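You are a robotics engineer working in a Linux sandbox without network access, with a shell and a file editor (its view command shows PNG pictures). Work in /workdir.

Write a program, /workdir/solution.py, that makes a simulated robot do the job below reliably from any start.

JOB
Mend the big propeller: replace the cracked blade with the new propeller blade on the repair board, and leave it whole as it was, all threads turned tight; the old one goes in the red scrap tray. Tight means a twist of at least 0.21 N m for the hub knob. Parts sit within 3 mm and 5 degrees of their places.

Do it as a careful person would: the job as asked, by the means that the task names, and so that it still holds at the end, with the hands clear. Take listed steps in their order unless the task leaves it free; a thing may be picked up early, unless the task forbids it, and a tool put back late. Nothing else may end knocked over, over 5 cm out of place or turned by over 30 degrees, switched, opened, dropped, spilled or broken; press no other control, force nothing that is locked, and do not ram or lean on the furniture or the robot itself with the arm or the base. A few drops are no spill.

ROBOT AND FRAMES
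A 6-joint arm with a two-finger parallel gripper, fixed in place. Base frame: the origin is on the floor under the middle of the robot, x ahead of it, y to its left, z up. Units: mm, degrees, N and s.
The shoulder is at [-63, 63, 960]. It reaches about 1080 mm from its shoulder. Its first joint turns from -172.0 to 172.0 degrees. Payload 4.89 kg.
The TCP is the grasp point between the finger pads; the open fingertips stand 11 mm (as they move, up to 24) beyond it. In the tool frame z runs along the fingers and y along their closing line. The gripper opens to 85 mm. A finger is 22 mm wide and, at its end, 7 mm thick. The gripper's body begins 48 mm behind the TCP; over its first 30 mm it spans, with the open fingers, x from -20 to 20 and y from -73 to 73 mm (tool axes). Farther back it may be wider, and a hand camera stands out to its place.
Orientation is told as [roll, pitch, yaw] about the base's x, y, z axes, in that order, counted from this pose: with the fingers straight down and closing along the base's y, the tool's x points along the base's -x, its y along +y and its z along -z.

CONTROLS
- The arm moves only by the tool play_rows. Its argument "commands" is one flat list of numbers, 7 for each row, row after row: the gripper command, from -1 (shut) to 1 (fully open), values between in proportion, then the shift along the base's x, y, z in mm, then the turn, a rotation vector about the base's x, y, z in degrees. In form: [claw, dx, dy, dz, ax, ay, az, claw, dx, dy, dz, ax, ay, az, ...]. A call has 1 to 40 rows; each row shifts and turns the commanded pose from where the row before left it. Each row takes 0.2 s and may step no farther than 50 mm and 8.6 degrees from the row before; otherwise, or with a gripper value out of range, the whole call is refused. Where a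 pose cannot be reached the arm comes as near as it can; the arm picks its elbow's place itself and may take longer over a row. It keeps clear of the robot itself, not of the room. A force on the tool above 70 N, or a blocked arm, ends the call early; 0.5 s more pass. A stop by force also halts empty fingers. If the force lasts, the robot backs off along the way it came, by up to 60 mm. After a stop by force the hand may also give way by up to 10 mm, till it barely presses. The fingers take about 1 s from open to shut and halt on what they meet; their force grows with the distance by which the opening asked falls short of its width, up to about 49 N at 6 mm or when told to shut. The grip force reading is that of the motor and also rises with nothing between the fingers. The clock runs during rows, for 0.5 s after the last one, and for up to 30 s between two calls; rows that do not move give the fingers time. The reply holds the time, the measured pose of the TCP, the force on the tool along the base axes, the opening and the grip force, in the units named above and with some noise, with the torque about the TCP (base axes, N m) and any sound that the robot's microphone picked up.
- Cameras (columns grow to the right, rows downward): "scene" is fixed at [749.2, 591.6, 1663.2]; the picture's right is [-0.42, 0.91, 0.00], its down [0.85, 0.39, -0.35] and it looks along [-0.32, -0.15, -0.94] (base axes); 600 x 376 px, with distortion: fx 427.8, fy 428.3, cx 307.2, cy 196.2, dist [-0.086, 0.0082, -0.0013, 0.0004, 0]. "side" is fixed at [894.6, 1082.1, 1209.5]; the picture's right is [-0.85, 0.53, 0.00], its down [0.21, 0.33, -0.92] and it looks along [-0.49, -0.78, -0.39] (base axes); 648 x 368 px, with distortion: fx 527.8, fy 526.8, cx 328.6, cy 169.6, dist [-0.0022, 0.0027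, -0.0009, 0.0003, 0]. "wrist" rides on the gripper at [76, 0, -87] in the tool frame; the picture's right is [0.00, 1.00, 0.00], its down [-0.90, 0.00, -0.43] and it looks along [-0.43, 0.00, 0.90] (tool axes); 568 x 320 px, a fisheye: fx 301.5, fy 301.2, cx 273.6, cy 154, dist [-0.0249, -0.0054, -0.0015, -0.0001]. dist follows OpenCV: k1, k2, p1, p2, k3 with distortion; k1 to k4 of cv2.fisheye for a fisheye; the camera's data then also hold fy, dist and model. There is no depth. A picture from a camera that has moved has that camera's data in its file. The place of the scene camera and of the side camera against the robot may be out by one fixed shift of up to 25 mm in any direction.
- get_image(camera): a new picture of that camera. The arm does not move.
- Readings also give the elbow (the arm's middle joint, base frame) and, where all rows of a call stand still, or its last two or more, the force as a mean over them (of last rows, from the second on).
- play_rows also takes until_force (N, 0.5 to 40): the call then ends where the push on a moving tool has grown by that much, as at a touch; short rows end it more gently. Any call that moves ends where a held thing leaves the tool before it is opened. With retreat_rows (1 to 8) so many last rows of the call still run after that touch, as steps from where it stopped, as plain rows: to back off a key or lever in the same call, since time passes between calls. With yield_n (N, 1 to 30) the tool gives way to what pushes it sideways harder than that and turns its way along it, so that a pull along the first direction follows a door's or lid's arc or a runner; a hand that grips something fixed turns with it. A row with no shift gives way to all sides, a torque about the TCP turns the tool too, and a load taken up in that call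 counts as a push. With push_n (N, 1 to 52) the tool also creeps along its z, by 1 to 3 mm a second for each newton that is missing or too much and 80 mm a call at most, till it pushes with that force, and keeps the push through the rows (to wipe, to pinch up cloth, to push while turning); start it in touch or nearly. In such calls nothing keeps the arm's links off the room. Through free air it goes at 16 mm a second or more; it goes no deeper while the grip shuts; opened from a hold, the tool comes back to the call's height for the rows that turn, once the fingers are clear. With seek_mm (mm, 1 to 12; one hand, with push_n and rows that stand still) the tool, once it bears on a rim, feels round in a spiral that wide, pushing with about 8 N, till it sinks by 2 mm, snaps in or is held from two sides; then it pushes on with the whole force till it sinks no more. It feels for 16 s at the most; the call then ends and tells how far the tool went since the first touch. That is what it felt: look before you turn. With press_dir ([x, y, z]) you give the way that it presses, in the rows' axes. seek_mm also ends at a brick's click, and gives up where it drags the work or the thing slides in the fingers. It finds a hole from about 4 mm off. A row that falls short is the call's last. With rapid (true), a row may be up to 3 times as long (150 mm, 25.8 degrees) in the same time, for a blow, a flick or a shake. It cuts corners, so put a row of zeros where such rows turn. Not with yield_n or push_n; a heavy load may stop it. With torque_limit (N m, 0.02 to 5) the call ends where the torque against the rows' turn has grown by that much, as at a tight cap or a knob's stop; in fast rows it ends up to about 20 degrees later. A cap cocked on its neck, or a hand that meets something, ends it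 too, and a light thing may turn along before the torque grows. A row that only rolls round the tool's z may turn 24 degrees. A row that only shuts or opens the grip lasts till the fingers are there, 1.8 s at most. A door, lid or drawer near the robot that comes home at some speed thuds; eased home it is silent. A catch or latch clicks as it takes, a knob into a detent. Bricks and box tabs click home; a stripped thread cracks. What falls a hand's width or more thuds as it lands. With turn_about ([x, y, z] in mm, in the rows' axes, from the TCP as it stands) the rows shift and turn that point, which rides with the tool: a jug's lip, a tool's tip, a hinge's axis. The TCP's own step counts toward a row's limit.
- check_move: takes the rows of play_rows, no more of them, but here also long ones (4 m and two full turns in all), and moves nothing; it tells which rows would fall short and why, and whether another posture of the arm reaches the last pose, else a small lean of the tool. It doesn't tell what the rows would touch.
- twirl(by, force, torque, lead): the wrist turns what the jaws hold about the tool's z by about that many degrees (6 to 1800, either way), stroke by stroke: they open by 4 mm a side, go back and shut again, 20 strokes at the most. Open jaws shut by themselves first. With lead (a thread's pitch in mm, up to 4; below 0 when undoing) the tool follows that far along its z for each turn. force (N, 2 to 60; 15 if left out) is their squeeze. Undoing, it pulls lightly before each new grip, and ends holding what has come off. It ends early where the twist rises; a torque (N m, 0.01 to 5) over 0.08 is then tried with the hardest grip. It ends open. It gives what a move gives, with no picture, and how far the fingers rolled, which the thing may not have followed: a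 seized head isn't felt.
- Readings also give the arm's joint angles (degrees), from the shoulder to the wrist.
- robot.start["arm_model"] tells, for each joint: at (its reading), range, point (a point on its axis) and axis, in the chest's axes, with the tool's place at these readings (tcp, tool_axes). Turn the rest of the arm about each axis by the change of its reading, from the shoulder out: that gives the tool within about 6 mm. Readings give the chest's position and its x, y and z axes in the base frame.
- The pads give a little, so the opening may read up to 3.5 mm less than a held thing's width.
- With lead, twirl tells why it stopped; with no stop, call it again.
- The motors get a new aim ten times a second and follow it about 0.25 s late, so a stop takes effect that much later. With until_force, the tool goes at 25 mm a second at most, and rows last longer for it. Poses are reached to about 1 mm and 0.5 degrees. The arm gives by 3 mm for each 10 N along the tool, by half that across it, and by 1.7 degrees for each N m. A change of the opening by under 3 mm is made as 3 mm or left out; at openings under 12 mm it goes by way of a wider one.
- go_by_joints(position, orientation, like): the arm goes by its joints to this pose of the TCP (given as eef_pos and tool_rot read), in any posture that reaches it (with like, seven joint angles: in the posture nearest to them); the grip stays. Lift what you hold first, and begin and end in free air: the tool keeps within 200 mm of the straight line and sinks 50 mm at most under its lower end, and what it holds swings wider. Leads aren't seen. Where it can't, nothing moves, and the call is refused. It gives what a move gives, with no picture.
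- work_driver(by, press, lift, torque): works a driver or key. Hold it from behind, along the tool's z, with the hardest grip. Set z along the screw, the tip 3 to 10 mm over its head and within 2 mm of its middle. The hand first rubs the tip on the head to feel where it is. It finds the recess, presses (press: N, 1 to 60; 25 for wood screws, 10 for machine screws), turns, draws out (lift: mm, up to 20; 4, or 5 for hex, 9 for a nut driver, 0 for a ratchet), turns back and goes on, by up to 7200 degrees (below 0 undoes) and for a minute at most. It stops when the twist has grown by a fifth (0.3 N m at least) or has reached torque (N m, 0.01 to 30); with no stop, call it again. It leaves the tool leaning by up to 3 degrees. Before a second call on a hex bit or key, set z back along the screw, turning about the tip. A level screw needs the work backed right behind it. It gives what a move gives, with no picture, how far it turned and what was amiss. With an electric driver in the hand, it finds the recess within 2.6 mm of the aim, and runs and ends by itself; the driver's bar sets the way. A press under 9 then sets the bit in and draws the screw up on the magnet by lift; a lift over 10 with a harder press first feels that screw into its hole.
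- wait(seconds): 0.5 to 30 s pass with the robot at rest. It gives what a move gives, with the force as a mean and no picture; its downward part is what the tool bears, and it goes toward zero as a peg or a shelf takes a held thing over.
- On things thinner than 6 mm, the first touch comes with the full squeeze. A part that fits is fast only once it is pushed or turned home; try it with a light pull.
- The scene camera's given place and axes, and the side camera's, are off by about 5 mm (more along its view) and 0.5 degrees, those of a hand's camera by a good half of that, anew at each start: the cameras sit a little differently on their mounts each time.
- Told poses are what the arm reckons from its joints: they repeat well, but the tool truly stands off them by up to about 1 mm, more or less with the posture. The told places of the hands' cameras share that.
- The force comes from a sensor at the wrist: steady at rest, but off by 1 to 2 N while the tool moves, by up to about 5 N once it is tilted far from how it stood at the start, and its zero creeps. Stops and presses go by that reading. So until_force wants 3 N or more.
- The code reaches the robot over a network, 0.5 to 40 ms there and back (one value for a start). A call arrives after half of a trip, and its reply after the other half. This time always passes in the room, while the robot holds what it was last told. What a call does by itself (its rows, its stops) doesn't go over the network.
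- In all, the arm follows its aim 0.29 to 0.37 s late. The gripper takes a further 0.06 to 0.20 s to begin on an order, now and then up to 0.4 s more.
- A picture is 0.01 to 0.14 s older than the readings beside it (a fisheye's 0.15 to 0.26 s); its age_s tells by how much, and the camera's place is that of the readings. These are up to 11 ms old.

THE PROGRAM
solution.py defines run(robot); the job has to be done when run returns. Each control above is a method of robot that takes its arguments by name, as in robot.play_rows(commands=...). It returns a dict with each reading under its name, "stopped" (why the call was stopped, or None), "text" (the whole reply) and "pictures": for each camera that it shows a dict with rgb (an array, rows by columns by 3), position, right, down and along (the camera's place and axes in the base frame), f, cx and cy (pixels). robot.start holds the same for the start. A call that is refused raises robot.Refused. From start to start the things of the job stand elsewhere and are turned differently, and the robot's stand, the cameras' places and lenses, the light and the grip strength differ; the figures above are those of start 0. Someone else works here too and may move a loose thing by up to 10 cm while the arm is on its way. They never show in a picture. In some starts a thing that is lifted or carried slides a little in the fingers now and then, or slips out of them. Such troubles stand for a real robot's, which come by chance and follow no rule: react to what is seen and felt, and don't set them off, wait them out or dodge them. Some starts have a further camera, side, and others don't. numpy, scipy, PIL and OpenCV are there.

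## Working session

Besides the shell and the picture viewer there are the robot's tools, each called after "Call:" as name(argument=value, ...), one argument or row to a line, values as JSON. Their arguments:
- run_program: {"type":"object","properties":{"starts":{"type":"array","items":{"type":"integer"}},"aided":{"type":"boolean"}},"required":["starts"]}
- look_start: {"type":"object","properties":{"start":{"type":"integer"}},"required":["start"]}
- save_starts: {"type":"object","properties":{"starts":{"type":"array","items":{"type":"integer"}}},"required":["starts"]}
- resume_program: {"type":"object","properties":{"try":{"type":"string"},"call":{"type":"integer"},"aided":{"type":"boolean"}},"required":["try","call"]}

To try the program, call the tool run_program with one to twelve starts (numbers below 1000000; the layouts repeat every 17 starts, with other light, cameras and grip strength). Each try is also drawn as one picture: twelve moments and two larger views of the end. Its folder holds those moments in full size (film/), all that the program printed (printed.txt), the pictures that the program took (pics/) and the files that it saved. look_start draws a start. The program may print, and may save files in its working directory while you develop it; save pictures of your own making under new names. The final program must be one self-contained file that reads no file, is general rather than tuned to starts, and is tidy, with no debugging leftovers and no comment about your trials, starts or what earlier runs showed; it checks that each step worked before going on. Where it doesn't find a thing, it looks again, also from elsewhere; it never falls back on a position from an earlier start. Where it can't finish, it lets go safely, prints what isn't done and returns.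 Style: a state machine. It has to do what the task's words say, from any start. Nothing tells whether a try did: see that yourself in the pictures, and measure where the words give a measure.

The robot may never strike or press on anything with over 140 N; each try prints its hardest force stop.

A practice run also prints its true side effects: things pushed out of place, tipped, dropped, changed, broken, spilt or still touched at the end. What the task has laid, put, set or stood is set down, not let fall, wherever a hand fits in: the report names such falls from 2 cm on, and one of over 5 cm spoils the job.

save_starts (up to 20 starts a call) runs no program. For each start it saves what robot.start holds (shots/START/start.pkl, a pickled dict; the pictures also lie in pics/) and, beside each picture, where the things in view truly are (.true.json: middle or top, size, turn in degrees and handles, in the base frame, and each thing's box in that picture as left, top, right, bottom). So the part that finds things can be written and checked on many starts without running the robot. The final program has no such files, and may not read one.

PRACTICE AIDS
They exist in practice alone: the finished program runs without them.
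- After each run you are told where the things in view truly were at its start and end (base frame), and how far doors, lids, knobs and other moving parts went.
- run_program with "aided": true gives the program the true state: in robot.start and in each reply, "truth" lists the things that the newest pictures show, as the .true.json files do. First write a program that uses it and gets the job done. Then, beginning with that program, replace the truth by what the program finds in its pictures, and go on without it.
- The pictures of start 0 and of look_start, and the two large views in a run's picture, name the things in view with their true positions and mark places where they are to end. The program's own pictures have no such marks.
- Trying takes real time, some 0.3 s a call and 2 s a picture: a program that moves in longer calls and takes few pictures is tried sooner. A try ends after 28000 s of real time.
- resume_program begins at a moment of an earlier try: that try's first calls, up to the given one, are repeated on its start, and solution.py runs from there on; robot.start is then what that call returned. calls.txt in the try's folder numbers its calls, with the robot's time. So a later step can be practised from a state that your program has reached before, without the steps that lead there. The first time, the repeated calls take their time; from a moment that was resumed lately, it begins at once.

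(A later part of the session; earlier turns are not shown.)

View /workdir/v/a.png

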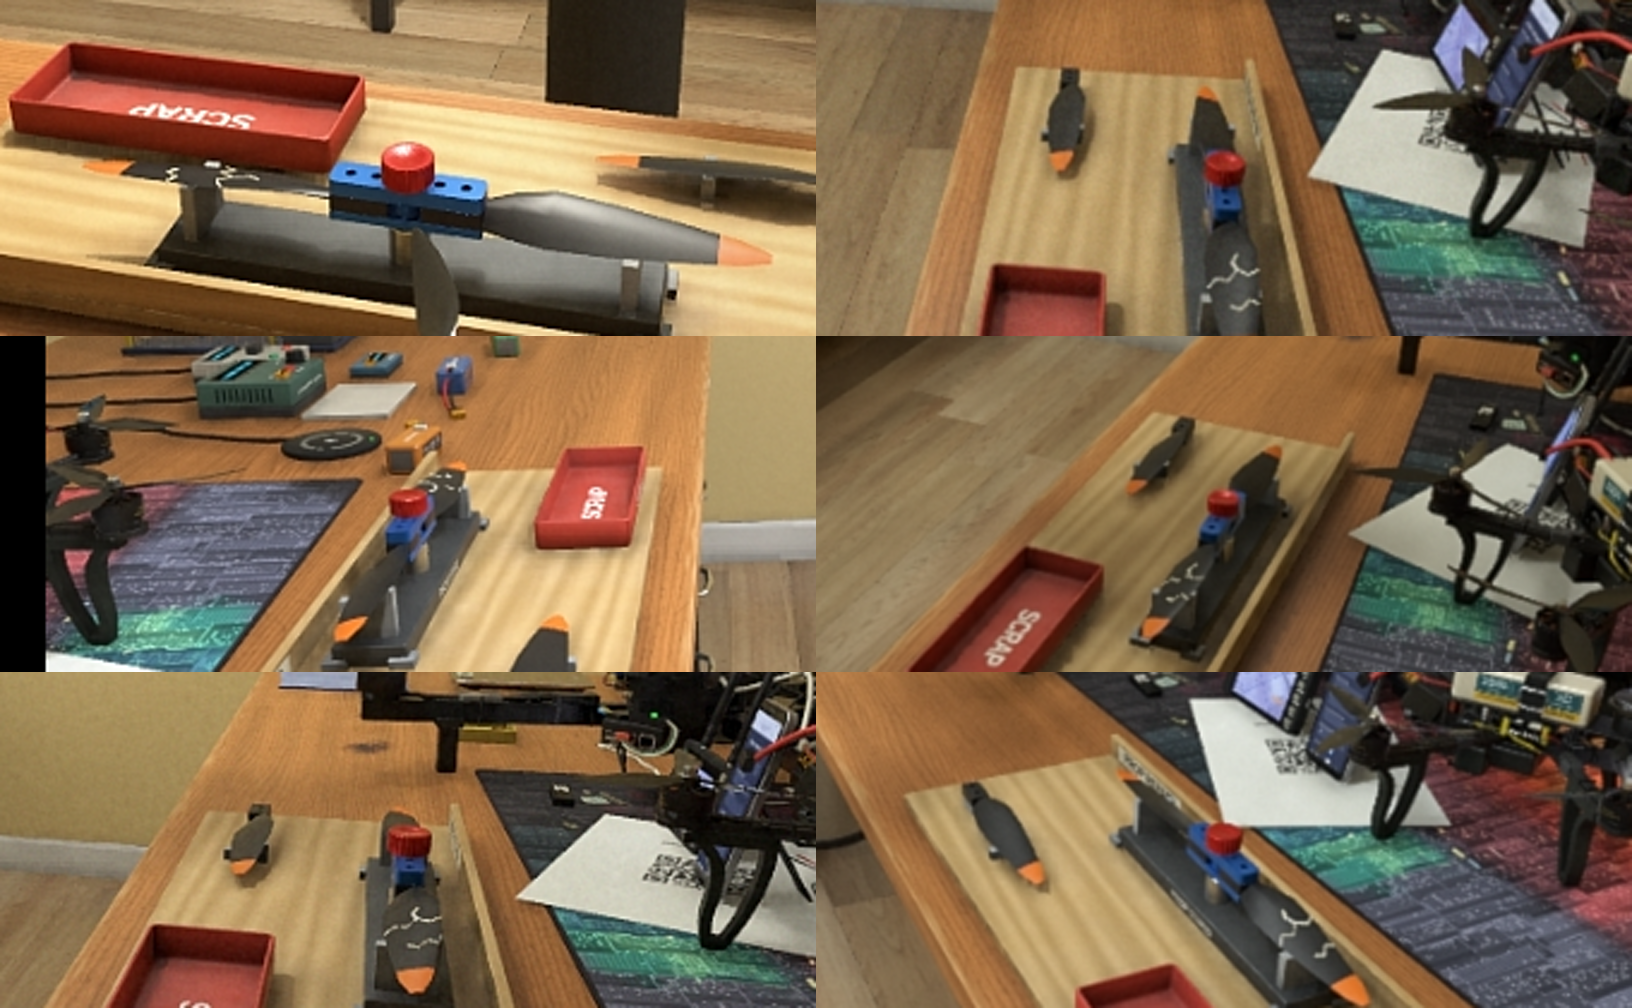

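```bash
cd /workdir; cat > lib.py <<'E'
import numpy as np, cv2, pickle
from scipy.spatial.transform import Rotation as Rot
R0=np.diag([-1.,1,-1])
def Rz(a): return Rot.from_euler('z',a,degrees=True).as_matrix()
def rpy(r): return Rot.from_euler('xyz',r,degrees=True).as_matrix()
class Arm:
    def __init__(s,robot):
        s.r=robot; s.last=robot.start; s.g=1.0; s.n=0
    @property
    def p(s): return np.array(s.last['eef_pos'],float)
    @property
    def R(s): return rpy(s.last['tool_rot'])
    def note(s,tag):
        l=s.last
        print(tag,'t',l['t'],'p',l['eef_pos'],'r',l['tool_rot'],'F',l['wrist_force'],'M',l['moment'],'gap',l['finger_gap'],'gf',l['grip_force'],'stop',l['stopped'])
    def rows(s,rows,**k):
        s.last=s.r.play_rows(commands=[float(x) for r in rows for x in r],**k); return s.last
    def go(s,p=None,R=None,g=None,step=40,astep=8,hold=0,**k):
        if g is not None: s.g=g
        d=(np.array(p,float)-s.p) if p is not None else np.zeros(3)
        w=Rot.from_matrix(R@s.R.T).as_rotvec(degrees=True) if R is not None else np.zeros(3)
        n=int(max(1,np.ceil(np.linalg.norm(d)/step),np.ceil(np.linalg.norm(w)/astep)))
        rows=[[s.g,*(d/n),*(w/n)]]*n+[[s.g,0,0,0,0,0,0]]*hold
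        for i in range(0,len(rows),40): s.rows(rows[i:i+40],**k)
        return s.last
    def grip(s,g,n=3):
        s.g=g; return s.rows([[g,0,0,0,0,0,0]]*n)
    def pic(s,name,cam='wrist'):
        r=s.r.get_image(camera=cam)
        p=r['pictures'][cam]
        pickle.dump({'pic':p,'eef':s.last['eef_pos'],'rot':s.last['tool_rot'],'gap':s.last['finger_gap'],'truth':r.get('truth')},open(name+'.pkl','wb'))
        return p
def thing(robot,name,i=0):
    t=robot.start['truth']
    t=t['things'] if isinstance(t,dict) and 'things' in t else t
    return [x for x in t if x['name']==name][i]
E
cat lib.py > solution.py; cat >> solution.py <<'E'
def run(robot):
    print(str(robot.start['truth'])[:600])
    a=Arm(robot)
    H=np.array([633.,605,820]); u=np.array([.7071,-.7071,0]); v=np.array([.7071,.7071,0]); Z=np.array([0,0,1.])
    a.go(H+Z*200-v*60,Rz(-45),hold=2); a.note('a'); print(a.last['text']); print(a.last.keys(), a.last['pictures'].keys()); a.pic('p0')
    a.go(H+Z*200-v*60,Rz(45),hold=2); a.note('a'); a.pic('p1')
    a.go(H+Z*60,Rz(45),hold=2); a.note('a'); a.pic('p2')
    a.go(H+Z*60+u*90,Rz(45),hold=2); a.note('a'); a.pic('p3')
    a.go(H+Z*60-u*90,Rz(45),hold=2); a.note('a'); a.pic('p4')
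    N=np.array([426,642,778.])
    a.go(N+Z*100,Rz(45),hold=2); a.note('a'); 
    a.go(N+Z*50,Rz(45),hold=2); a.note('a'); a.pic('p5')
    a.go(N+Z*50-u*70,Rz(45),hold=2); a.note('a'); a.pic('p6')
    a.go(N+Z*50-u*50,Rz(-45),hold=2); a.note('a'); a.pic('p7')
    a.go(N+Z*120,Rz(-45),hold=2);
    a.go(H+Z*60+u*30,Rz(-45),hold=2); a.note('a'); a.pic('p8')
    print(a.last['text'])
E
```

```text
(no output)
```

Call:
run_program(
  starts=[0],
  aided=true,
)

```text
start 0: the program ran to its end; ended at 24 s after 20 calls; force stops 0; side effects: none; picture: runs/002_start0/film.png
truly, at the start (base frame, mm): propeller blade middle [564.0, 674.0, 812.0], turned 135.0 degrees; propeller blade middle [426.0, 642.0, 778.0], turned -45.0 degrees; hub yoke middle [633.0, 605.0, 820.0], turned -45.0 degrees; hub knob middle [633.0, 605.0, 832.0], turned -45.0 degrees; cracked blade middle [702.0, 536.0, 812.0], turned -45.0 degrees; scrap top [675.0, 392.0, 766.0], turned -45.0 degrees
truly, at the end (base frame, mm): propeller blade middle [564.0, 674.0, 812.0], turned 135.0 degrees; propeller blade middle [426.0, 642.0, 778.0], turned -45.0 degrees; hub yoke middle [633.0, 605.0, 820.0], turned -45.0 degrees; hub knob middle [633.0, 605.0, 832.0], turned -45.0 degrees; cracked blade middle [702.0, 536.0, 812.0], turned -45.0 degrees; scrap top [675.0, 392.0, 766.0], turned -45.0 degrees; propeller stand middle [633.0, 605.0, 797.0], turned -45.0 degrees; repair board middle [590.0, 562.0, 767.0], turned -45.0 degrees; lock nut middle [716.0, 778.0, 877.0], turned -45.0 degrees; aisle side small motor middle [716.0, 778.0, 857.0], turned to 0.0 degrees (shut 0.0, open 360.0); aisle side propeller middle [700.0, 785.0, 870.0], turned -45.0 degrees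; red scrap tray middle [675.0, 392.0, 775.0], turned -45.0 degrees; lock nut middle [913.0, 726.0, 877.0], turned -45.0 degrees; outer propeller middle [913.0, 710.0, 870.0], turned -45.0 degrees; outer small motor middle [913.0, 726.0, 857.0], turned to -0.0 degrees (shut 0.0, open 360.0); cream flight battery middle [795.0, 879.0, 881.0], turned -45.0 degrees
truly, parts that move: aisle side small motor turns from 0 (shut) to 360 (open) degrees: 0 at the start, 0 to 0 on the way, 0 at the end; phone power button slides from 0 (shut) to 1 (open) mm: -0 at the start, -0 to -0 on the way, -0 at the end; outer small motor turns from 0 (shut) to 360 (open) degrees: -0 at the start, -0 to -0 on the way, -0 at the end; receiver record button slides from 0 (shut) to 1 (open) mm: -0 at the start, -0 to -0 on the way, -0 at the end; aisle side heavy motor turns from 0 (shut) to 360 (open) degrees: 0 at the start, 0 to 0 on the way, 0 at the end
re': [633.0, 605.0, 832.0], 'size': [28.0, 27.0, 15.0], 'yaw': -45.0, 'tilt': 0, 'foot_top_z': [825.0, 840.0]}, {'name': 'cracked blade', 'centr
a t 3.2 p [590.5, 562.8, 1020.1] r [0.0, 0.0, -44.9] F [-0.5, -0.3, -0.2] M [0.04, -0.1, -0.02] gap 85.1 gf 0.1 stop None
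t: 3.2
eef_pos: [590.5, 562.8, 1020.1]
tool_rot: [0.0, 0.0, -44.9]
wrist_force: [-0.5, -0.3, -0.2]
mean force: [0.35, 0.09, 0.42]
moment: [0.04, -0.1, -0.02]
finger_gap: 85.1
grip_force: 0.1
joint angles: [36.7, 39.5, 0.0, 54.3, 93.8, 90.0, 81.6]
elbow: [272.1, 166.9, 1287.9]
joints allow a turn about the tool's z of: [90.0, -250.0]
chest position: [0.1, 0.1, 959.8]
chest axes: [[1.0, -0.0001, 0.0], [0.0001, 1.0, 0.0], [0.0, 0.0, 1.0]]
dict_keys(['stopped', 'text', 't', 'eef_pos', 'tool_rot', 'wrist_force', 'mean force', 'moment', 'finger_gap', 'grip_force', 'joint angles', 'elbow', "joints allow a turn about the tool's z of", 'chest position', 'chest axes', 'truth', 'pictures']) dict_keys([])
a t 6.7 p [590.3, 562.9, 1020.2] r [0.2, 0.0, 44.7] F [-0.4, -0.2, -0.5] M [0.03, -0.06, -0.01] gap 85.1 gf 0.0 stop None
a t 8.5 p [632.7, 605.1, 879.8] r [-0.3, 0.1, 45.1] F [0.1, -0.7, 0.3] M [0.11, -0.02, -0.01] gap 85.1 gf 0.1 stop None
a t 10.2 p [696.5, 540.8, 879.8] r [0.2, -0.1, 45.1] F [-0.2, -0.7, 0.0] M [0.1, -0.03, -0.02] gap 85.1 gf 0.1 stop None
a t 12.2 p [569.6, 669.3, 880.0] r [0.0, -0.1, 45.1] F [0.2, -1.0, -0.3] M [0.16, 0.01, -0.01] gap 85.1 gf 0.1 stop None
a t 14.0 p [426.3, 641.8, 877.7] r [0.0, -0.1, 45.1] F [-0.3, -0.2, -0.4] M [0.04, -0.06, 0.01] gap 85.1 gf 0.1 stop None
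a t 15.4 p [426.1, 642.3, 828.3] r [0.0, 0.1, 44.6] F [0.0, -0.5, 0.0] M [0.07, -0.01, 0.0] gap 85.1 gf 0.0 stop None
a t 16.9 p [375.9, 691.7, 828.1] r [0.0, 0.0, 45.1] F [0.0, -0.3, 0.0] M [0.07, -0.03, 0.01] gap 85.1 gf 0.0 stop None
a t 20.4 p [391.1, 676.7, 827.8] r [0.0, 0.1, -45.0] F [-0.3, 0.0, 0.1] M [0.03, -0.05, -0.01] gap 85.1 gf 0.0 stop None
a t 24.2 p [654.0, 583.2, 880.1] r [-0.1, 0.1, -44.9] F [-0.4, 0.4, 0.3] M [-0.05, -0.07, -0.01] gap 85.1 gf 0.1 stop None
t: 24.2
eef_pos: [654.0, 583.2, 880.1]
tool_rot: [-0.1, 0.1, -44.9]
wrist_force: [-0.4, 0.4, 0.3]
mean force: [0.14, -0.03, 0.36]
moment: [-0.05, -0.07, -0.01]
finger_gap: 85.1
grip_force: 0.1
joint angles: [35.2, 53.3, 0.0, 50.2, 103.5, 89.9, 80.1]
elbow: [334.0, 202.0, 1214.0]
joints allow a turn about the tool's z of: [90.0, -250.0]
chest position: [0.1, 0.1, 959.8]
chest axes: [[1.0, -0.0001, 0.0], [0.0001, 1.0, 0.0], [0.0, 0.0, 1.0]]
```

```bash
cd /workdir; ls runs/002_start0 runs/002_start0/*/ | head -70; cat > mont.py <<'E'
import sys,pickle,cv2,numpy as np
def mont(files,out,cols=2,sc=1.5):
    t=[]
    for f in files:
        im=pickle.load(open(f,'rb'))['pic']['rgb'][:,:,::-1] if f.endswith('pkl') else cv2.imread(f)
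        t.append(cv2.resize(im,(int(568*sc),int(320*sc)),interpolation=cv2.INTER_CUBIC))
    while len(t)%cols: t.append(t[0]*0)
    cv2.imwrite(out,np.vstack([np.hstack(t[i:i+cols]) for i in range(0,len(t),cols)]))
if __name__=='__main__':
    mont(sys.argv[4:],sys.argv[1],int(sys.argv[2]),float(sys.argv[3]))
E
find runs/002_start0 -name 'p?.pkl'
```

```text
runs/002_start0:
calls.txt
film
film.png
p0.pkl
p1.pkl
p2.pkl
p3.pkl
p4.pkl
p5.pkl
p6.pkl
p7.pkl
p8.pkl
pics
printed.txt
solution.py

runs/002_start0/film/:
00_0s.png
01_0s.png
02_7s.png
03_7s.png
04_7s.png
05_12s.png
06_12s.png
07_20s.png
08_20s.png
09_20s.png
10_24s.png
11_24s.png

runs/002_start0/pics/:
000_scene.json
000_scene.png
000_side.json
000_side.png
000_wrist.json
000_wrist.png
002_wrist.json
002_wrist.png
005_wrist.json
005_wrist.png
007_wrist.json
007_wrist.png
009_wrist.json
009_wrist.png
012_wrist.json
012_wrist.png
015_wrist.json
015_wrist.png
017_wrist.json
017_wrist.png
020_wrist.json
020_wrist.png
023_wrist.json
023_wrist.png
runs/002_start0/p3.pkl
runs/002_start0/p4.pkl
runs/002_start0/p6.pkl
runs/002_start0/p7.pkl
runs/002_start0/p1.pkl
runs/002_start0/p0.pkl
runs/002_start0/p5.pkl
runs/002_start0/p2.pkl
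runs/002_start0/p8.pkl
```

```bash
cd /workdir; R=runs/002_start0; python3 mont.py v/a.png 2 1.6 $R/p0.pkl $R/p1.pkl $R/p2.pkl $R/p3.pkl;  python3 mont.py v/b.png 2 1.6 $R/p5.pkl $R/p6.pkl $R/p7.pkl $R/p8.pkl
```

```text
(no output)
```

View /workdir/v/a.png

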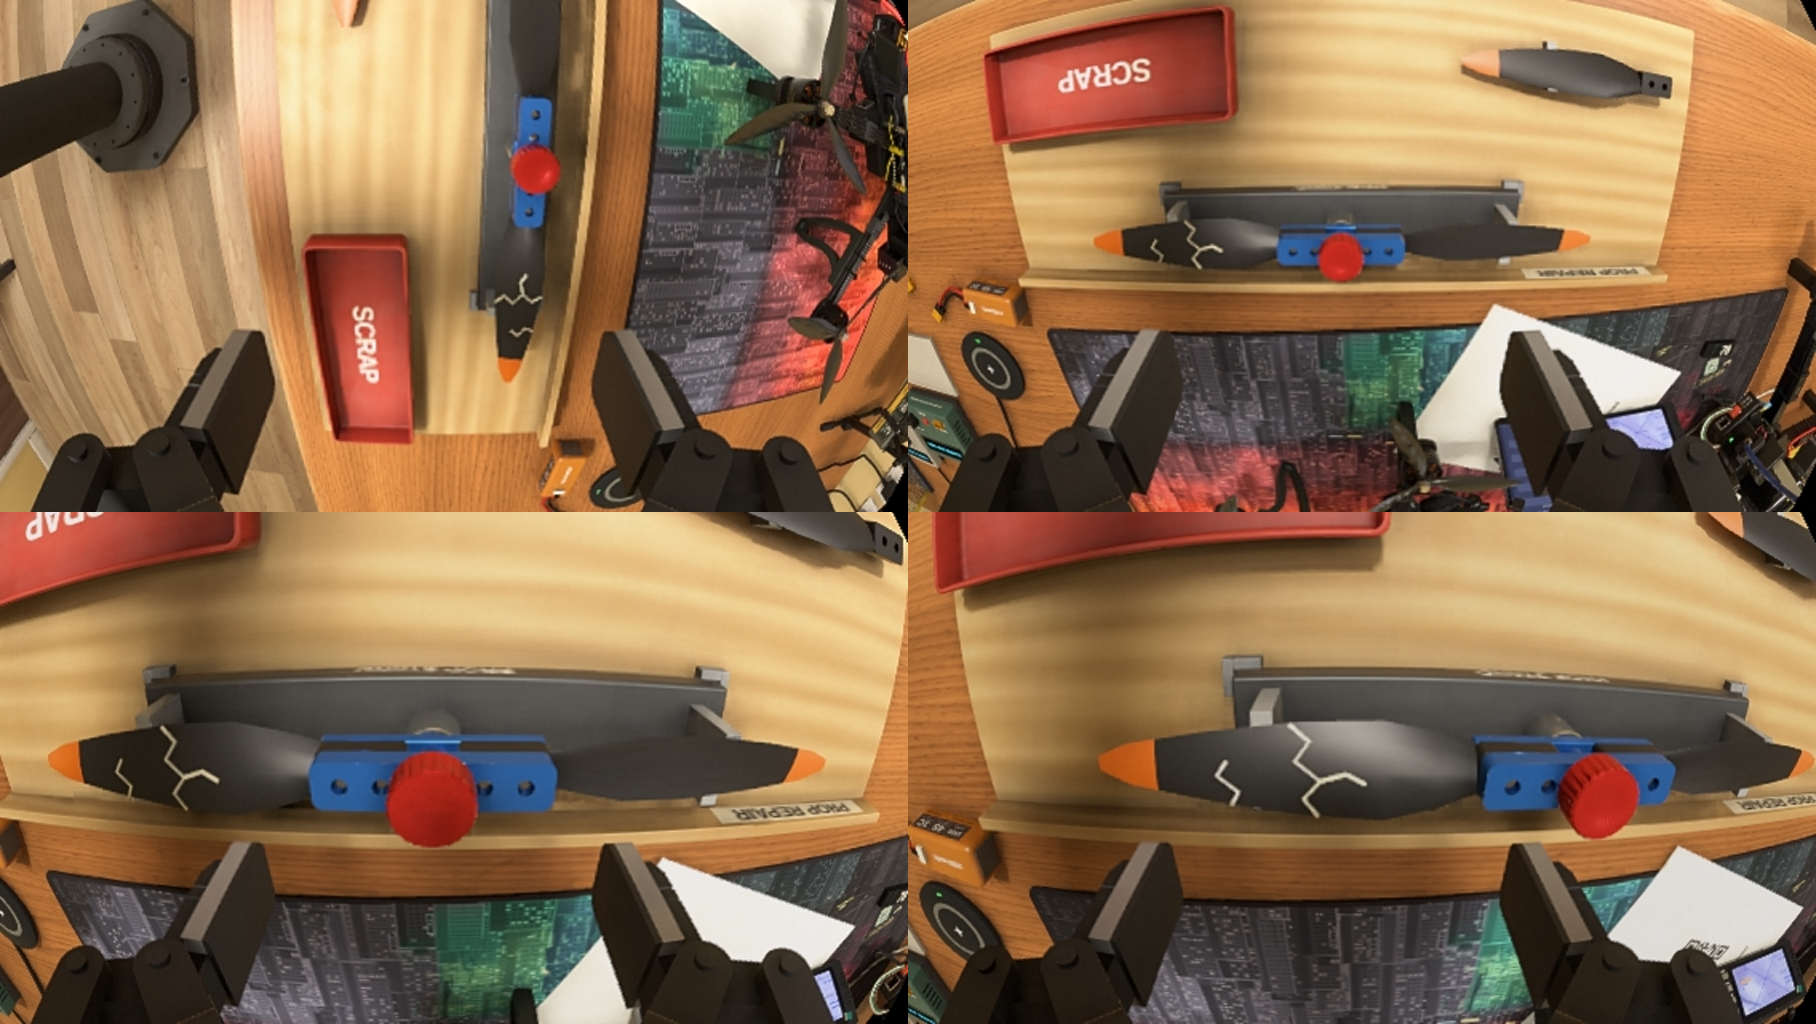

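View /workdir/v/b.png

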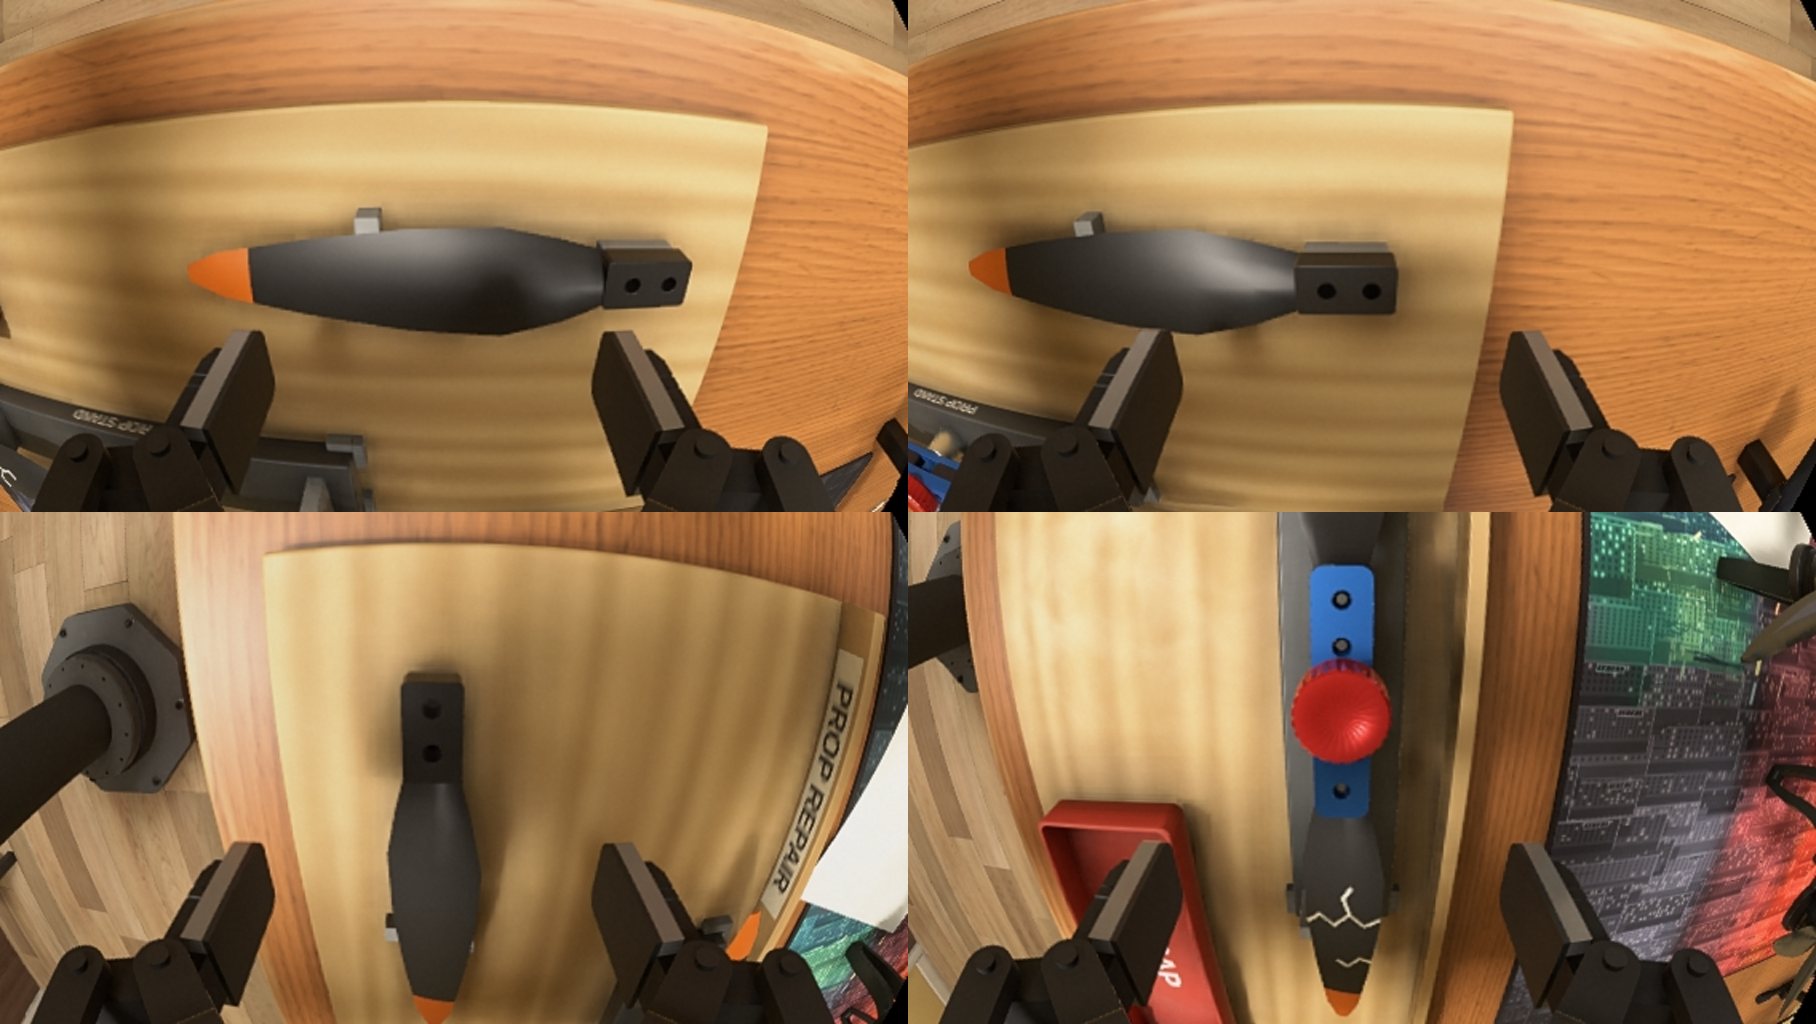

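```bash
cd /workdir; cat > geo.py <<'E'
import numpy as np, cv2, pickle
def project(c,P):
    P=np.asarray(P,float)-np.asarray(c['position'],float)
    x=P@np.asarray(c['right'],float); y=P@np.asarray(c['down'],float); z=P@np.asarray(c['along'],float)
    d=c.get('dist',[0]*5); fy=c.get('fy',c['f'])
    if c.get('model')=='fisheye':
        r=np.hypot(x,y)+1e-12; t=np.arctan2(r,z); t2=t*t
        s=t*(1+t2*(d[0]+t2*(d[1]+t2*(d[2]+t2*d[3]))))/r
        a,b=x*s,y*s
    else:
        x=x/z;y=y/z;r2=x*x+y*y;k=1+r2*(d[0]+r2*(d[1]+r2*d[4]))
        a=x*k+2*d[2]*x*y+d[3]*(r2+2*x*x); b=y*k+d[2]*(r2+2*y*y)+2*d[3]*x*y
    return np.stack([c['f']*a+c['cx'],fy*b+c['cy']],-1)
def rays(c,px):
    px=np.asarray(px,float).reshape(-1,1,2)
    K=np.array([[c['f'],0,c['cx']],[0,c.get('fy',c['f']),c['cy']],[0,0,1.]])
    d=np.asarray(c['dist'],float)
    n=(cv2.fisheye.undistortPoints(px,K,d) if c.get('model')=='fisheye' else cv2.undistortPoints(px,K,d)).reshape(-1,2)
    return n[:,:1]*np.asarray(c['right'])+n[:,1:]*np.asarray(c['down'])+np.asarray(c['along'])
def onplane(c,px,z):
    r=rays(c,px); p=np.asarray(c['position'],float)
    return p+r*((z-p[2])/r[:,2])[:,None]
def ortho(c,O,e1,e2,ur,vr,res):
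    a=np.arange(ur[0],ur[1]+1e-6,res); b=np.arange(vr[0],vr[1]+1e-6,res)
    P=np.asarray(O,float)+a[None,:,None]*np.asarray(e1)+b[:,None,None]*np.asarray(e2)
    m=project(c,P).astype(np.float32)
    return cv2.remap(np.ascontiguousarray(c['rgb']),m[...,0],m[...,1],cv2.INTER_CUBIC)
def grid(im,ur,vr,res,step=10):
    im=im[:,:,::-1].copy()
    for x in range(int(np.ceil(ur[0]/step))*step,int(ur[1])+1,step):
        i=int(round((x-ur[0])/res)); im[::4,min(i,im.shape[1]-1)]=(0,255,0); cv2.putText(im,str(x),(i+1,10),0,.35,(255,255,255))
    for y in range(int(np.ceil(vr[0]/step))*step,int(vr[1])+1,step):
        i=int(round((y-vr[0])/res)); im[min(i,im.shape[0]-1),::4]=(0,255,0); cv2.putText(im,str(y),(0,i-1),0,.35,(255,255,255))
    return im
def load(f): return pickle.load(open(f,'rb'))
U=np.array([.70711,-.70711,0]); V=np.array([.70711,.70711,0]); Z=np.array([0,0,1.])
E
python3 - <<'E'
from geo import *
R='runs/002_start0/'
t=[]
ur=(-60,120);vr=(-25,25);res=.125
for f,O in [('p2',[633,605,825]),('p8',[633,605,825]),('p6',[426-69,642+69,782]),('p7',[426-69,642+69,782])]:
    c=load(R+f+'.pkl')['pic']
    t.append(grid(ortho(c,O,U,-V,ur,vr,res),ur,vr,res))
cv2.imwrite('v/a.png',np.vstack(t))
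E
```

```text
(no output)
```

View /workdir/v/a.png

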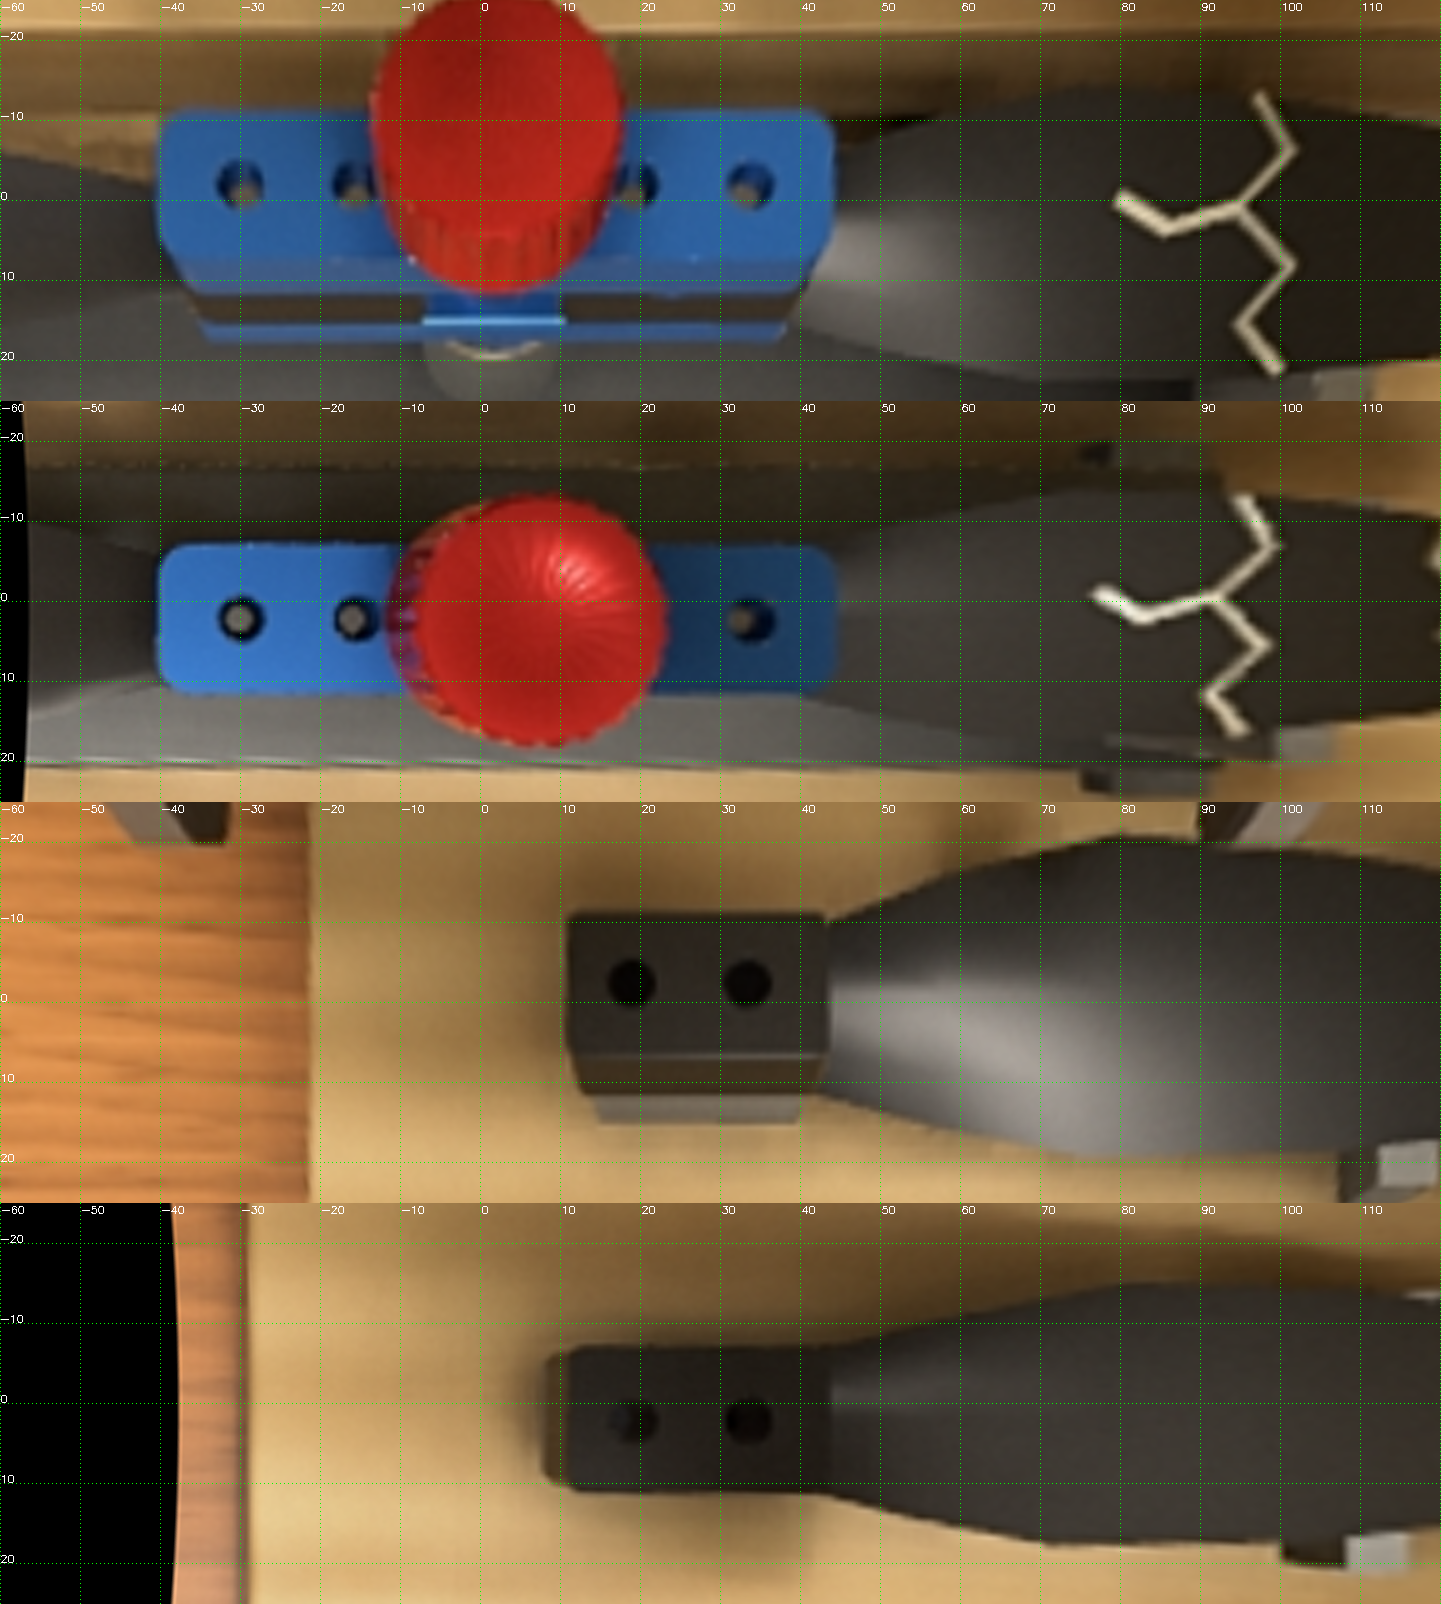

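```bash
cd /workdir; cat lib.py > solution.py; cat >> solution.py <<'E'
def G(w): return 2*w/85-1
def tr(a):
    r=a.r.get_image(camera='scene')
    t=r['truth']; t=t['things'] if isinstance(t,dict) else t
    print('   ',[(x['name'][:9],x.get('centre'),x.get('yaw'),x.get('tilt')) for x in t if x['name'] in('hub knob','hub yoke','cracked blade','propeller blade')])
def run(robot):
    a=Arm(robot)
    H=np.array([633.,605,0]); u=np.array([.7071,-.7071,0]); v=np.array([.7071,.7071,0]); Z=np.array([0,0,1.])
    Y=Rz(-45)
    # finger length by opening
    P=H-v*100
    a.go(P+Z*900,Y,hold=2)
    for w in (85,50,28,18,0):
        a.go(P+Z*795,Y,g=G(w),hold=5)
        a.go(P+Z*765,Y,step=1,until_force=4,); a.note('touch %d'%w)
        a.rows([[a.g,0,0,0,0,0,0]]*3); a.note('  rest')
        a.go(P+Z*795,Y)
    a.go(P+Z*900,Y,g=G(50))
    a.go(H+Z*900,Y,hold=2)
    a.go(H+Z*850,Y,hold=2); a.note('at knob'); a.pic('k0')
    a.last=robot.twirl(by=-1800,force=15,lead=-1.0); print(a.last['text']); a.pic('k1'); tr(a)
E
```

```text
(no output)
```

Call:
run_program(
  starts=[0],
  aided=true,
)

```text
start 0: the program ran to its end; ended at 113 s after 28 calls; force stops 0; side effects: none; picture: runs/003_start0/film.png
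truly, at the start (base frame, mm): propeller blade middle [564.0, 674.0, 812.0], turned 135.0 degrees; propeller blade middle [426.0, 642.0, 778.0], turned -45.0 degrees; hub yoke middle [633.0, 605.0, 820.0], turned -45.0 degrees; hub knob middle [633.0, 605.0, 832.0], turned -45.0 degrees; cracked blade middle [702.0, 536.0, 812.0], turned -45.0 degrees; scrap top [675.0, 392.0, 766.0], turned -45.0 degrees
truly, at the end (base frame, mm): propeller blade middle [564.0, 674.0, 812.0], turned 135.0 degrees; propeller blade middle [426.0, 641.0, 778.0], turned -45.0 degrees; hub yoke middle [633.0, 605.0, 820.0], turned -45.0 degrees; hub knob middle [633.0, 605.0, 835.0], turned -176.0 degrees; cracked blade middle [702.0, 535.0, 812.0], turned -45.0 degrees; scrap top [675.0, 392.0, 766.0], turned -45.0 degrees; propeller stand middle [633.0, 605.0, 797.0], turned -45.0 degrees; repair board middle [590.0, 562.0, 767.0], turned -45.0 degrees; aisle side small motor middle [716.0, 778.0, 857.0], turned to 0.0 degrees (shut 0.0, open 360.0); lock nut middle [716.0, 778.0, 877.0], turned -45.0 degrees; aisle side propeller middle [700.0, 785.0, 870.0], turned -45.0 degrees; red scrap tray middle [675.0, 392.0, 775.0], turned -45.0 degrees; outer propeller middle [913.0, 710.0, 870.0], turned -45.0 degrees; phone middle [676.0, 922.0, 828.0], turned -48.0 degrees; cream flight battery middle [795.0, 879.0, 881.0], turned -45.0 degrees; long-legged drone middle [846.0, 872.0, 828.0], turned -45.0 degrees
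truly, parts that move: aisle side small motor turns from 0 (shut) to 360 (open) degrees: 0 at the start, 0 to 0 on the way, 0 at the end; outer small motor turns from 0 (shut) to 360 (open) degrees: -0 at the start, -0 to -0 on the way, -0 at the end
rest t 12.1 p [562.0, 534.7, 772.8] r [0.0, 0.1, -45.1] F [-0.8, -0.5, 0.0] M [0.06, -0.13, -0.01] gap 85.1 gf 0.1 stop None
touch 50 t 18.2 p [562.9, 534.8, 782.8] r [0.0, -0.1, -44.7] F [0.2, 0.3, 0.3] M [-0.04, 0.03, 0.0] gap 50.4 gf 0.2 stop stopped in row 15: the force on the tool changed by as much as was asked; the commanded pose now lies on the row's line, as far along as the tool got
  rest t 19.4 p [563.0, 534.8, 782.9] r [0.1, -0.1, -44.8] F [-0.1, 0.2, 0.2] M [-0.02, -0.01, -0.01] gap 50.4 gf 0.0 stop None
touch 28 t 25.1 p [561.8, 534.3, 785.4] r [0.1, -0.1, -45.2] F [-0.1, -0.6, 0.9] M [0.07, -0.03, 0.0] gap 28.5 gf 0.0 stop stopped in row 13: the force on the tool changed by as much as was asked; the commanded pose now lies on the row's line, as far along as the tool got
  rest t 26.3 p [561.8, 534.3, 785.4] r [0.1, -0.1, -45.2] F [0.1, -0.6, 0.9] M [0.06, 0.0, 0.0] gap 28.5 gf 0.2 stop None
touch 18 t 32.0 p [562.7, 534.7, 786.2] r [0.1, 0.0, -44.7] F [0.0, -0.4, 0.1] M [0.07, -0.03, 0.0] gap 18.4 gf 0.1 stop stopped in row 12: the force on the tool changed by as much as was asked; the commanded pose now lies on the row's line, as far along as the tool got
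  rest t 33.2 p [562.7, 534.8, 786.2] r [0.1, 0.0, -44.7] F [-0.3, -0.5, 0.0] M [0.06, -0.05, 0.0] gap 18.4 gf 0.5 stop None
touch 0 t 38.8 p [561.8, 534.7, 785.6] r [0.3, 0.0, -45.2] F [0.0, -0.9, 0.4] M [0.11, -0.01, 0.0] gap 0.0 gf 36.1 stop stopped in row 12: the force on the tool changed by as much as was asked; the commanded pose now lies on the row's line, as far along as the tool got
  rest t 40.0 p [561.8, 534.7, 785.6] r [0.3, 0.0, -45.2] F [-0.1, -0.9, 0.2] M [0.14, -0.03, 0.0] gap 0.0 gf 35.7 stop None
at knob t 45.1 p [633.3, 605.0, 850.4] r [0.1, 0.0, -45.2] F [-0.6, 0.2, 0.9] M [-0.01, -0.1, -0.01] gap 49.9 gf 0.0 stop None
t: 113.3
eef_pos: [633.0, 604.4, 854.0]
tool_rot: [-0.5, -0.1, -175.5]
wrist_force: [-0.4, -0.5, 0.4]
mean force: [-0.27, -0.53, 0.37]
moment: [0.09, -0.09, -0.01]
finger_gap: 40.8
grip_force: 0.1
joint angles: [37.1, 54.3, 0.0, 52.3, 106.8, 89.5, -147.4]
elbow: [331.0, 213.9, 1208.0]
chest position: [0.1, 0.1, 959.8]
chest axes: [[1.0, 0.0, 0.0], [0.0, 1.0, 0.0], [0.0, 0.0, 1.0]]
fingers rolled: -950.0
strokes: 6
    [('propeller', [564.0, 674.0, 812.0], 135.0, 0), ('propeller', [426.0, 641.0, 778.0], -45.0, 0), ('hub yoke', [633.0, 605.0, 820.0], -45.0, 0), ('hub knob', [633.0, 605.0, 835.0], -176.0, 0), ('cracked b', [702.0, 535.0, 812.0], -45.0, 0)]
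```

```bash
cd /workdir; tail -5 runs/003_start0/calls.txt | cut -c1-200; cat lib.py > solution.py; cat >> solution.py <<'E'
def G(w): return 2*w/85-1
def tr(a):
    r=a.r.get_image(camera='scene')
    t=r['truth']; t=t['things'] if isinstance(t,dict) else t
    print('   ',[(x['name'][:9],x.get('centre'),x.get('yaw'),x.get('tilt')) for x in t if x['name'] in('hub knob','hub yoke','cracked blade','propeller blade')])
def run(robot):
    a=Arm(robot)
    H=np.array([633.,605,0]); u=np.array([.7071,-.7071,0]); v=np.array([.7071,.7071,0]); Z=np.array([0,0,1.])
    Y=Rz(-45)
    a.last=robot.twirl(by=-1800,force=15,lead=-1.25); print(a.last['text']); print({k:x for k,x in a.last.items() if k not in('text','truth','pictures')}); a.pic('k1'); tr(a)
E
```

```text
24 45.1 s play_rows
25 45.1 s get_image
26 113.3 s twirl
27 113.3 s get_image
28 113.4 s get_image
```

Call:
resume_program(
  try="003_start0",
  call=28,
  aided=true,
)

```text
start 0: the program ran to its end; ended at 177 s after 3 calls; force stops 0; side effects: none; picture: runs/004_start0/film.png
truly, at the start (base frame, mm): propeller blade middle [564.0, 674.0, 812.0], turned 135.0 degrees; propeller blade middle [426.0, 642.0, 778.0], turned -45.0 degrees; hub yoke middle [633.0, 605.0, 820.0], turned -45.0 degrees; hub knob middle [633.0, 605.0, 832.0], turned -45.0 degrees; cracked blade middle [702.0, 536.0, 812.0], turned -45.0 degrees; scrap top [675.0, 392.0, 766.0], turned -45.0 degrees
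truly, at the end (base frame, mm): propeller blade middle [564.0, 674.0, 812.0], turned 135.0 degrees; propeller blade middle [426.0, 641.0, 778.0], turned -46.0 degrees; hub yoke middle [633.0, 605.0, 820.0], turned -45.0 degrees; hub knob middle [633.0, 605.0, 837.0], turned -175.0 degrees; cracked blade middle [702.0, 535.0, 812.0], turned -45.0 degrees; scrap top [675.0, 392.0, 766.0], turned -45.0 degrees; propeller stand middle [633.0, 605.0, 797.0], turned -45.0 degrees; repair board middle [590.0, 562.0, 767.0], turned -45.0 degrees; aisle side small motor middle [716.0, 778.0, 857.0], turned to 0.0 degrees (shut 0.0, open 360.0); lock nut middle [716.0, 778.0, 877.0], turned -45.0 degrees; aisle side propeller middle [700.0, 785.0, 870.0], turned -45.0 degrees; red scrap tray middle [675.0, 392.0, 775.0], turned -45.0 degrees; outer propeller middle [913.0, 710.0, 870.0], turned -45.0 degrees; phone middle [676.0, 922.0, 828.0], turned -48.0 degrees; cream flight battery middle [795.0, 879.0, 881.0], turned -45.0 degrees; long-legged drone middle [846.0, 872.0, 828.0], turned -45.0 degrees
truly, parts that move: aisle side small motor turns from 0 (shut) to 360 (open) degrees: 0 at the start, 0 to 0 on the way, 0 at the end
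t: 176.9
eef_pos: [633.2, 604.5, 856.1]
tool_rot: [0.4, -0.4, -175.3]
wrist_force: [-0.2, -0.3, 0.1]
mean force: [-0.24, -0.46, -0.23]
moment: [0.06, -0.06, 0.0]
finger_gap: 40.8
grip_force: 0.1
joint angles: [37.3, 54.7, 0.0, 51.0, 105.2, 90.1, -147.4]
elbow: [332.0, 215.9, 1205.0]
chest position: [0.1, 0.1, 959.8]
chest axes: [[1.0, 0.0, 0.0], [0.0, 1.0, 0.0], [0.0, 0.0, 1.0]]
fingers rolled: -720.0
strokes: 5
{'stopped': None, 't': 176.9, 'eef_pos': [633.2, 604.5, 856.1], 'tool_rot': [0.4, -0.4, -175.3], 'wrist_force': [-0.2, -0.3, 0.1], 'mean force': [-0.24, -0.46, -0.23], 'moment': [0.06, -0.06, 0.0], 'finger_gap': 40.8, 'grip_force': 0.1, 'joint angles': [37.3, 54.7, 0.0, 51.0, 105.2, 90.1, -147.4], 'elbow': [332.0, 215.9, 1205.0], 'chest position': [0.1, 0.1, 959.8], 'chest axes': [[1.0, 0.0, 0.0], [0.0, 1.0, 0.0], [0.0, 0.0, 1.0]], 'fingers rolled': -720.0, 'strokes': 5}
    [('propeller', [564.0, 674.0, 812.0], 135.0, 0), ('propeller', [426.0, 641.0, 778.0], -46.0, 0), ('hub yoke', [633.0, 605.0, 820.0], -45.0, 0), ('hub knob', [633.0, 605.0, 837.0], -175.0, 0), ('cracked b', [702.0, 535.0, 812.0], -45.0, 0)]
```

```bash
cd /workdir; sed -i 's/lead=-1.25/lead=-1.0/; s/ print({k:x for k,x in a.last.items() if k not in(.text.,.truth.,.pictures.)});//' solution.py; tail -2 solution.py; cat runs/004_start0/calls.txt | tail -4
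```

```text
    Y=Rz(-45)
    a.last=robot.twirl(by=-1800,force=15,lead=-1.0); print(a.last['text']); a.pic('k1'); tr(a)
28 113.4 s get_image
29 176.9 s twirl
30 177.0 s get_image
31 177.0 s get_image
```

Call:
resume_program(
  try="004_start0",
  call=31,
  aided=true,
)

```text
start 0: the program ran to its end; ended at 223 s after 3 calls; force stops 0; side effects: dr knob is still touched; picture: runs/005_start0/film.png
truly, at the start (base frame, mm): propeller blade middle [564.0, 674.0, 812.0], turned 135.0 degrees; propeller blade middle [426.0, 642.0, 778.0], turned -45.0 degrees; hub yoke middle [633.0, 605.0, 820.0], turned -45.0 degrees; hub knob middle [633.0, 605.0, 832.0], turned -45.0 degrees; cracked blade middle [702.0, 536.0, 812.0], turned -45.0 degrees; scrap top [675.0, 392.0, 766.0], turned -45.0 degrees
truly, at the end (base frame, mm): propeller blade middle [564.0, 674.0, 812.0], turned 135.0 degrees; propeller blade middle [425.0, 641.0, 778.0], turned -46.0 degrees; hub yoke middle [633.0, 605.0, 820.0], turned -45.0 degrees; hub knob middle [633.0, 604.0, 843.0], turned 4.0 degrees; cracked blade middle [702.0, 535.0, 812.0], turned -45.0 degrees; scrap top [675.0, 392.0, 766.0], turned -45.0 degrees; propeller stand middle [633.0, 604.0, 797.0], turned -45.0 degrees; repair board middle [590.0, 562.0, 767.0], turned -45.0 degrees; aisle side small motor middle [716.0, 778.0, 857.0], turned to 0.0 degrees (shut 0.0, open 360.0); lock nut middle [716.0, 778.0, 877.0], turned -45.0 degrees; aisle side propeller middle [700.0, 785.0, 870.0], turned -45.0 degrees; red scrap tray middle [675.0, 392.0, 775.0], turned -45.0 degrees; outer propeller middle [913.0, 710.0, 870.0], turned -45.0 degrees; phone middle [676.0, 922.0, 828.0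], turned -48.0 degrees; cream flight battery middle [795.0, 879.0, 881.0], turned -45.0 degrees; long-legged drone middle [846.0, 872.0, 828.0], turned -45.0 degrees
truly, parts that move: aisle side small motor turns from 0 (shut) to 360 (open) degrees: 0 at the start, 0 to 0 on the way, 0 at the end
t: 223.0
eef_pos: [633.4, 604.1, 863.1]
tool_rot: [0.5, 0.2, -175.4]
wrist_force: [-0.3, 0.3, -0.4]
moment: [-0.05, -0.07, 0.0]
finger_gap: 26.4
grip_force: 49.3
joint angles: [37.4, 54.2, 0.0, 51.1, 105.2, 90.5, -147.2]
elbow: [328.9, 215.0, 1208.9]
chest position: [0.1, 0.1, 959.8]
chest axes: [[1.0, 0.0, 0.0], [0.0, 1.0, 0.0], [0.0, 0.0, 1.0]]
fingers rolled: -540.0
strokes: 4
stopped: it has come off its thread and is still held
    [('propeller', [564.0, 674.0, 812.0], 135.0, 0), ('propeller', [425.0, 641.0, 778.0], -46.0, 0), ('hub yoke', [633.0, 605.0, 820.0], -45.0, 0), ('hub knob', [633.0, 604.0, 843.0], 4.0, 1), ('cracked b', [702.0, 535.0, 812.0], -45.0, 0)]
```

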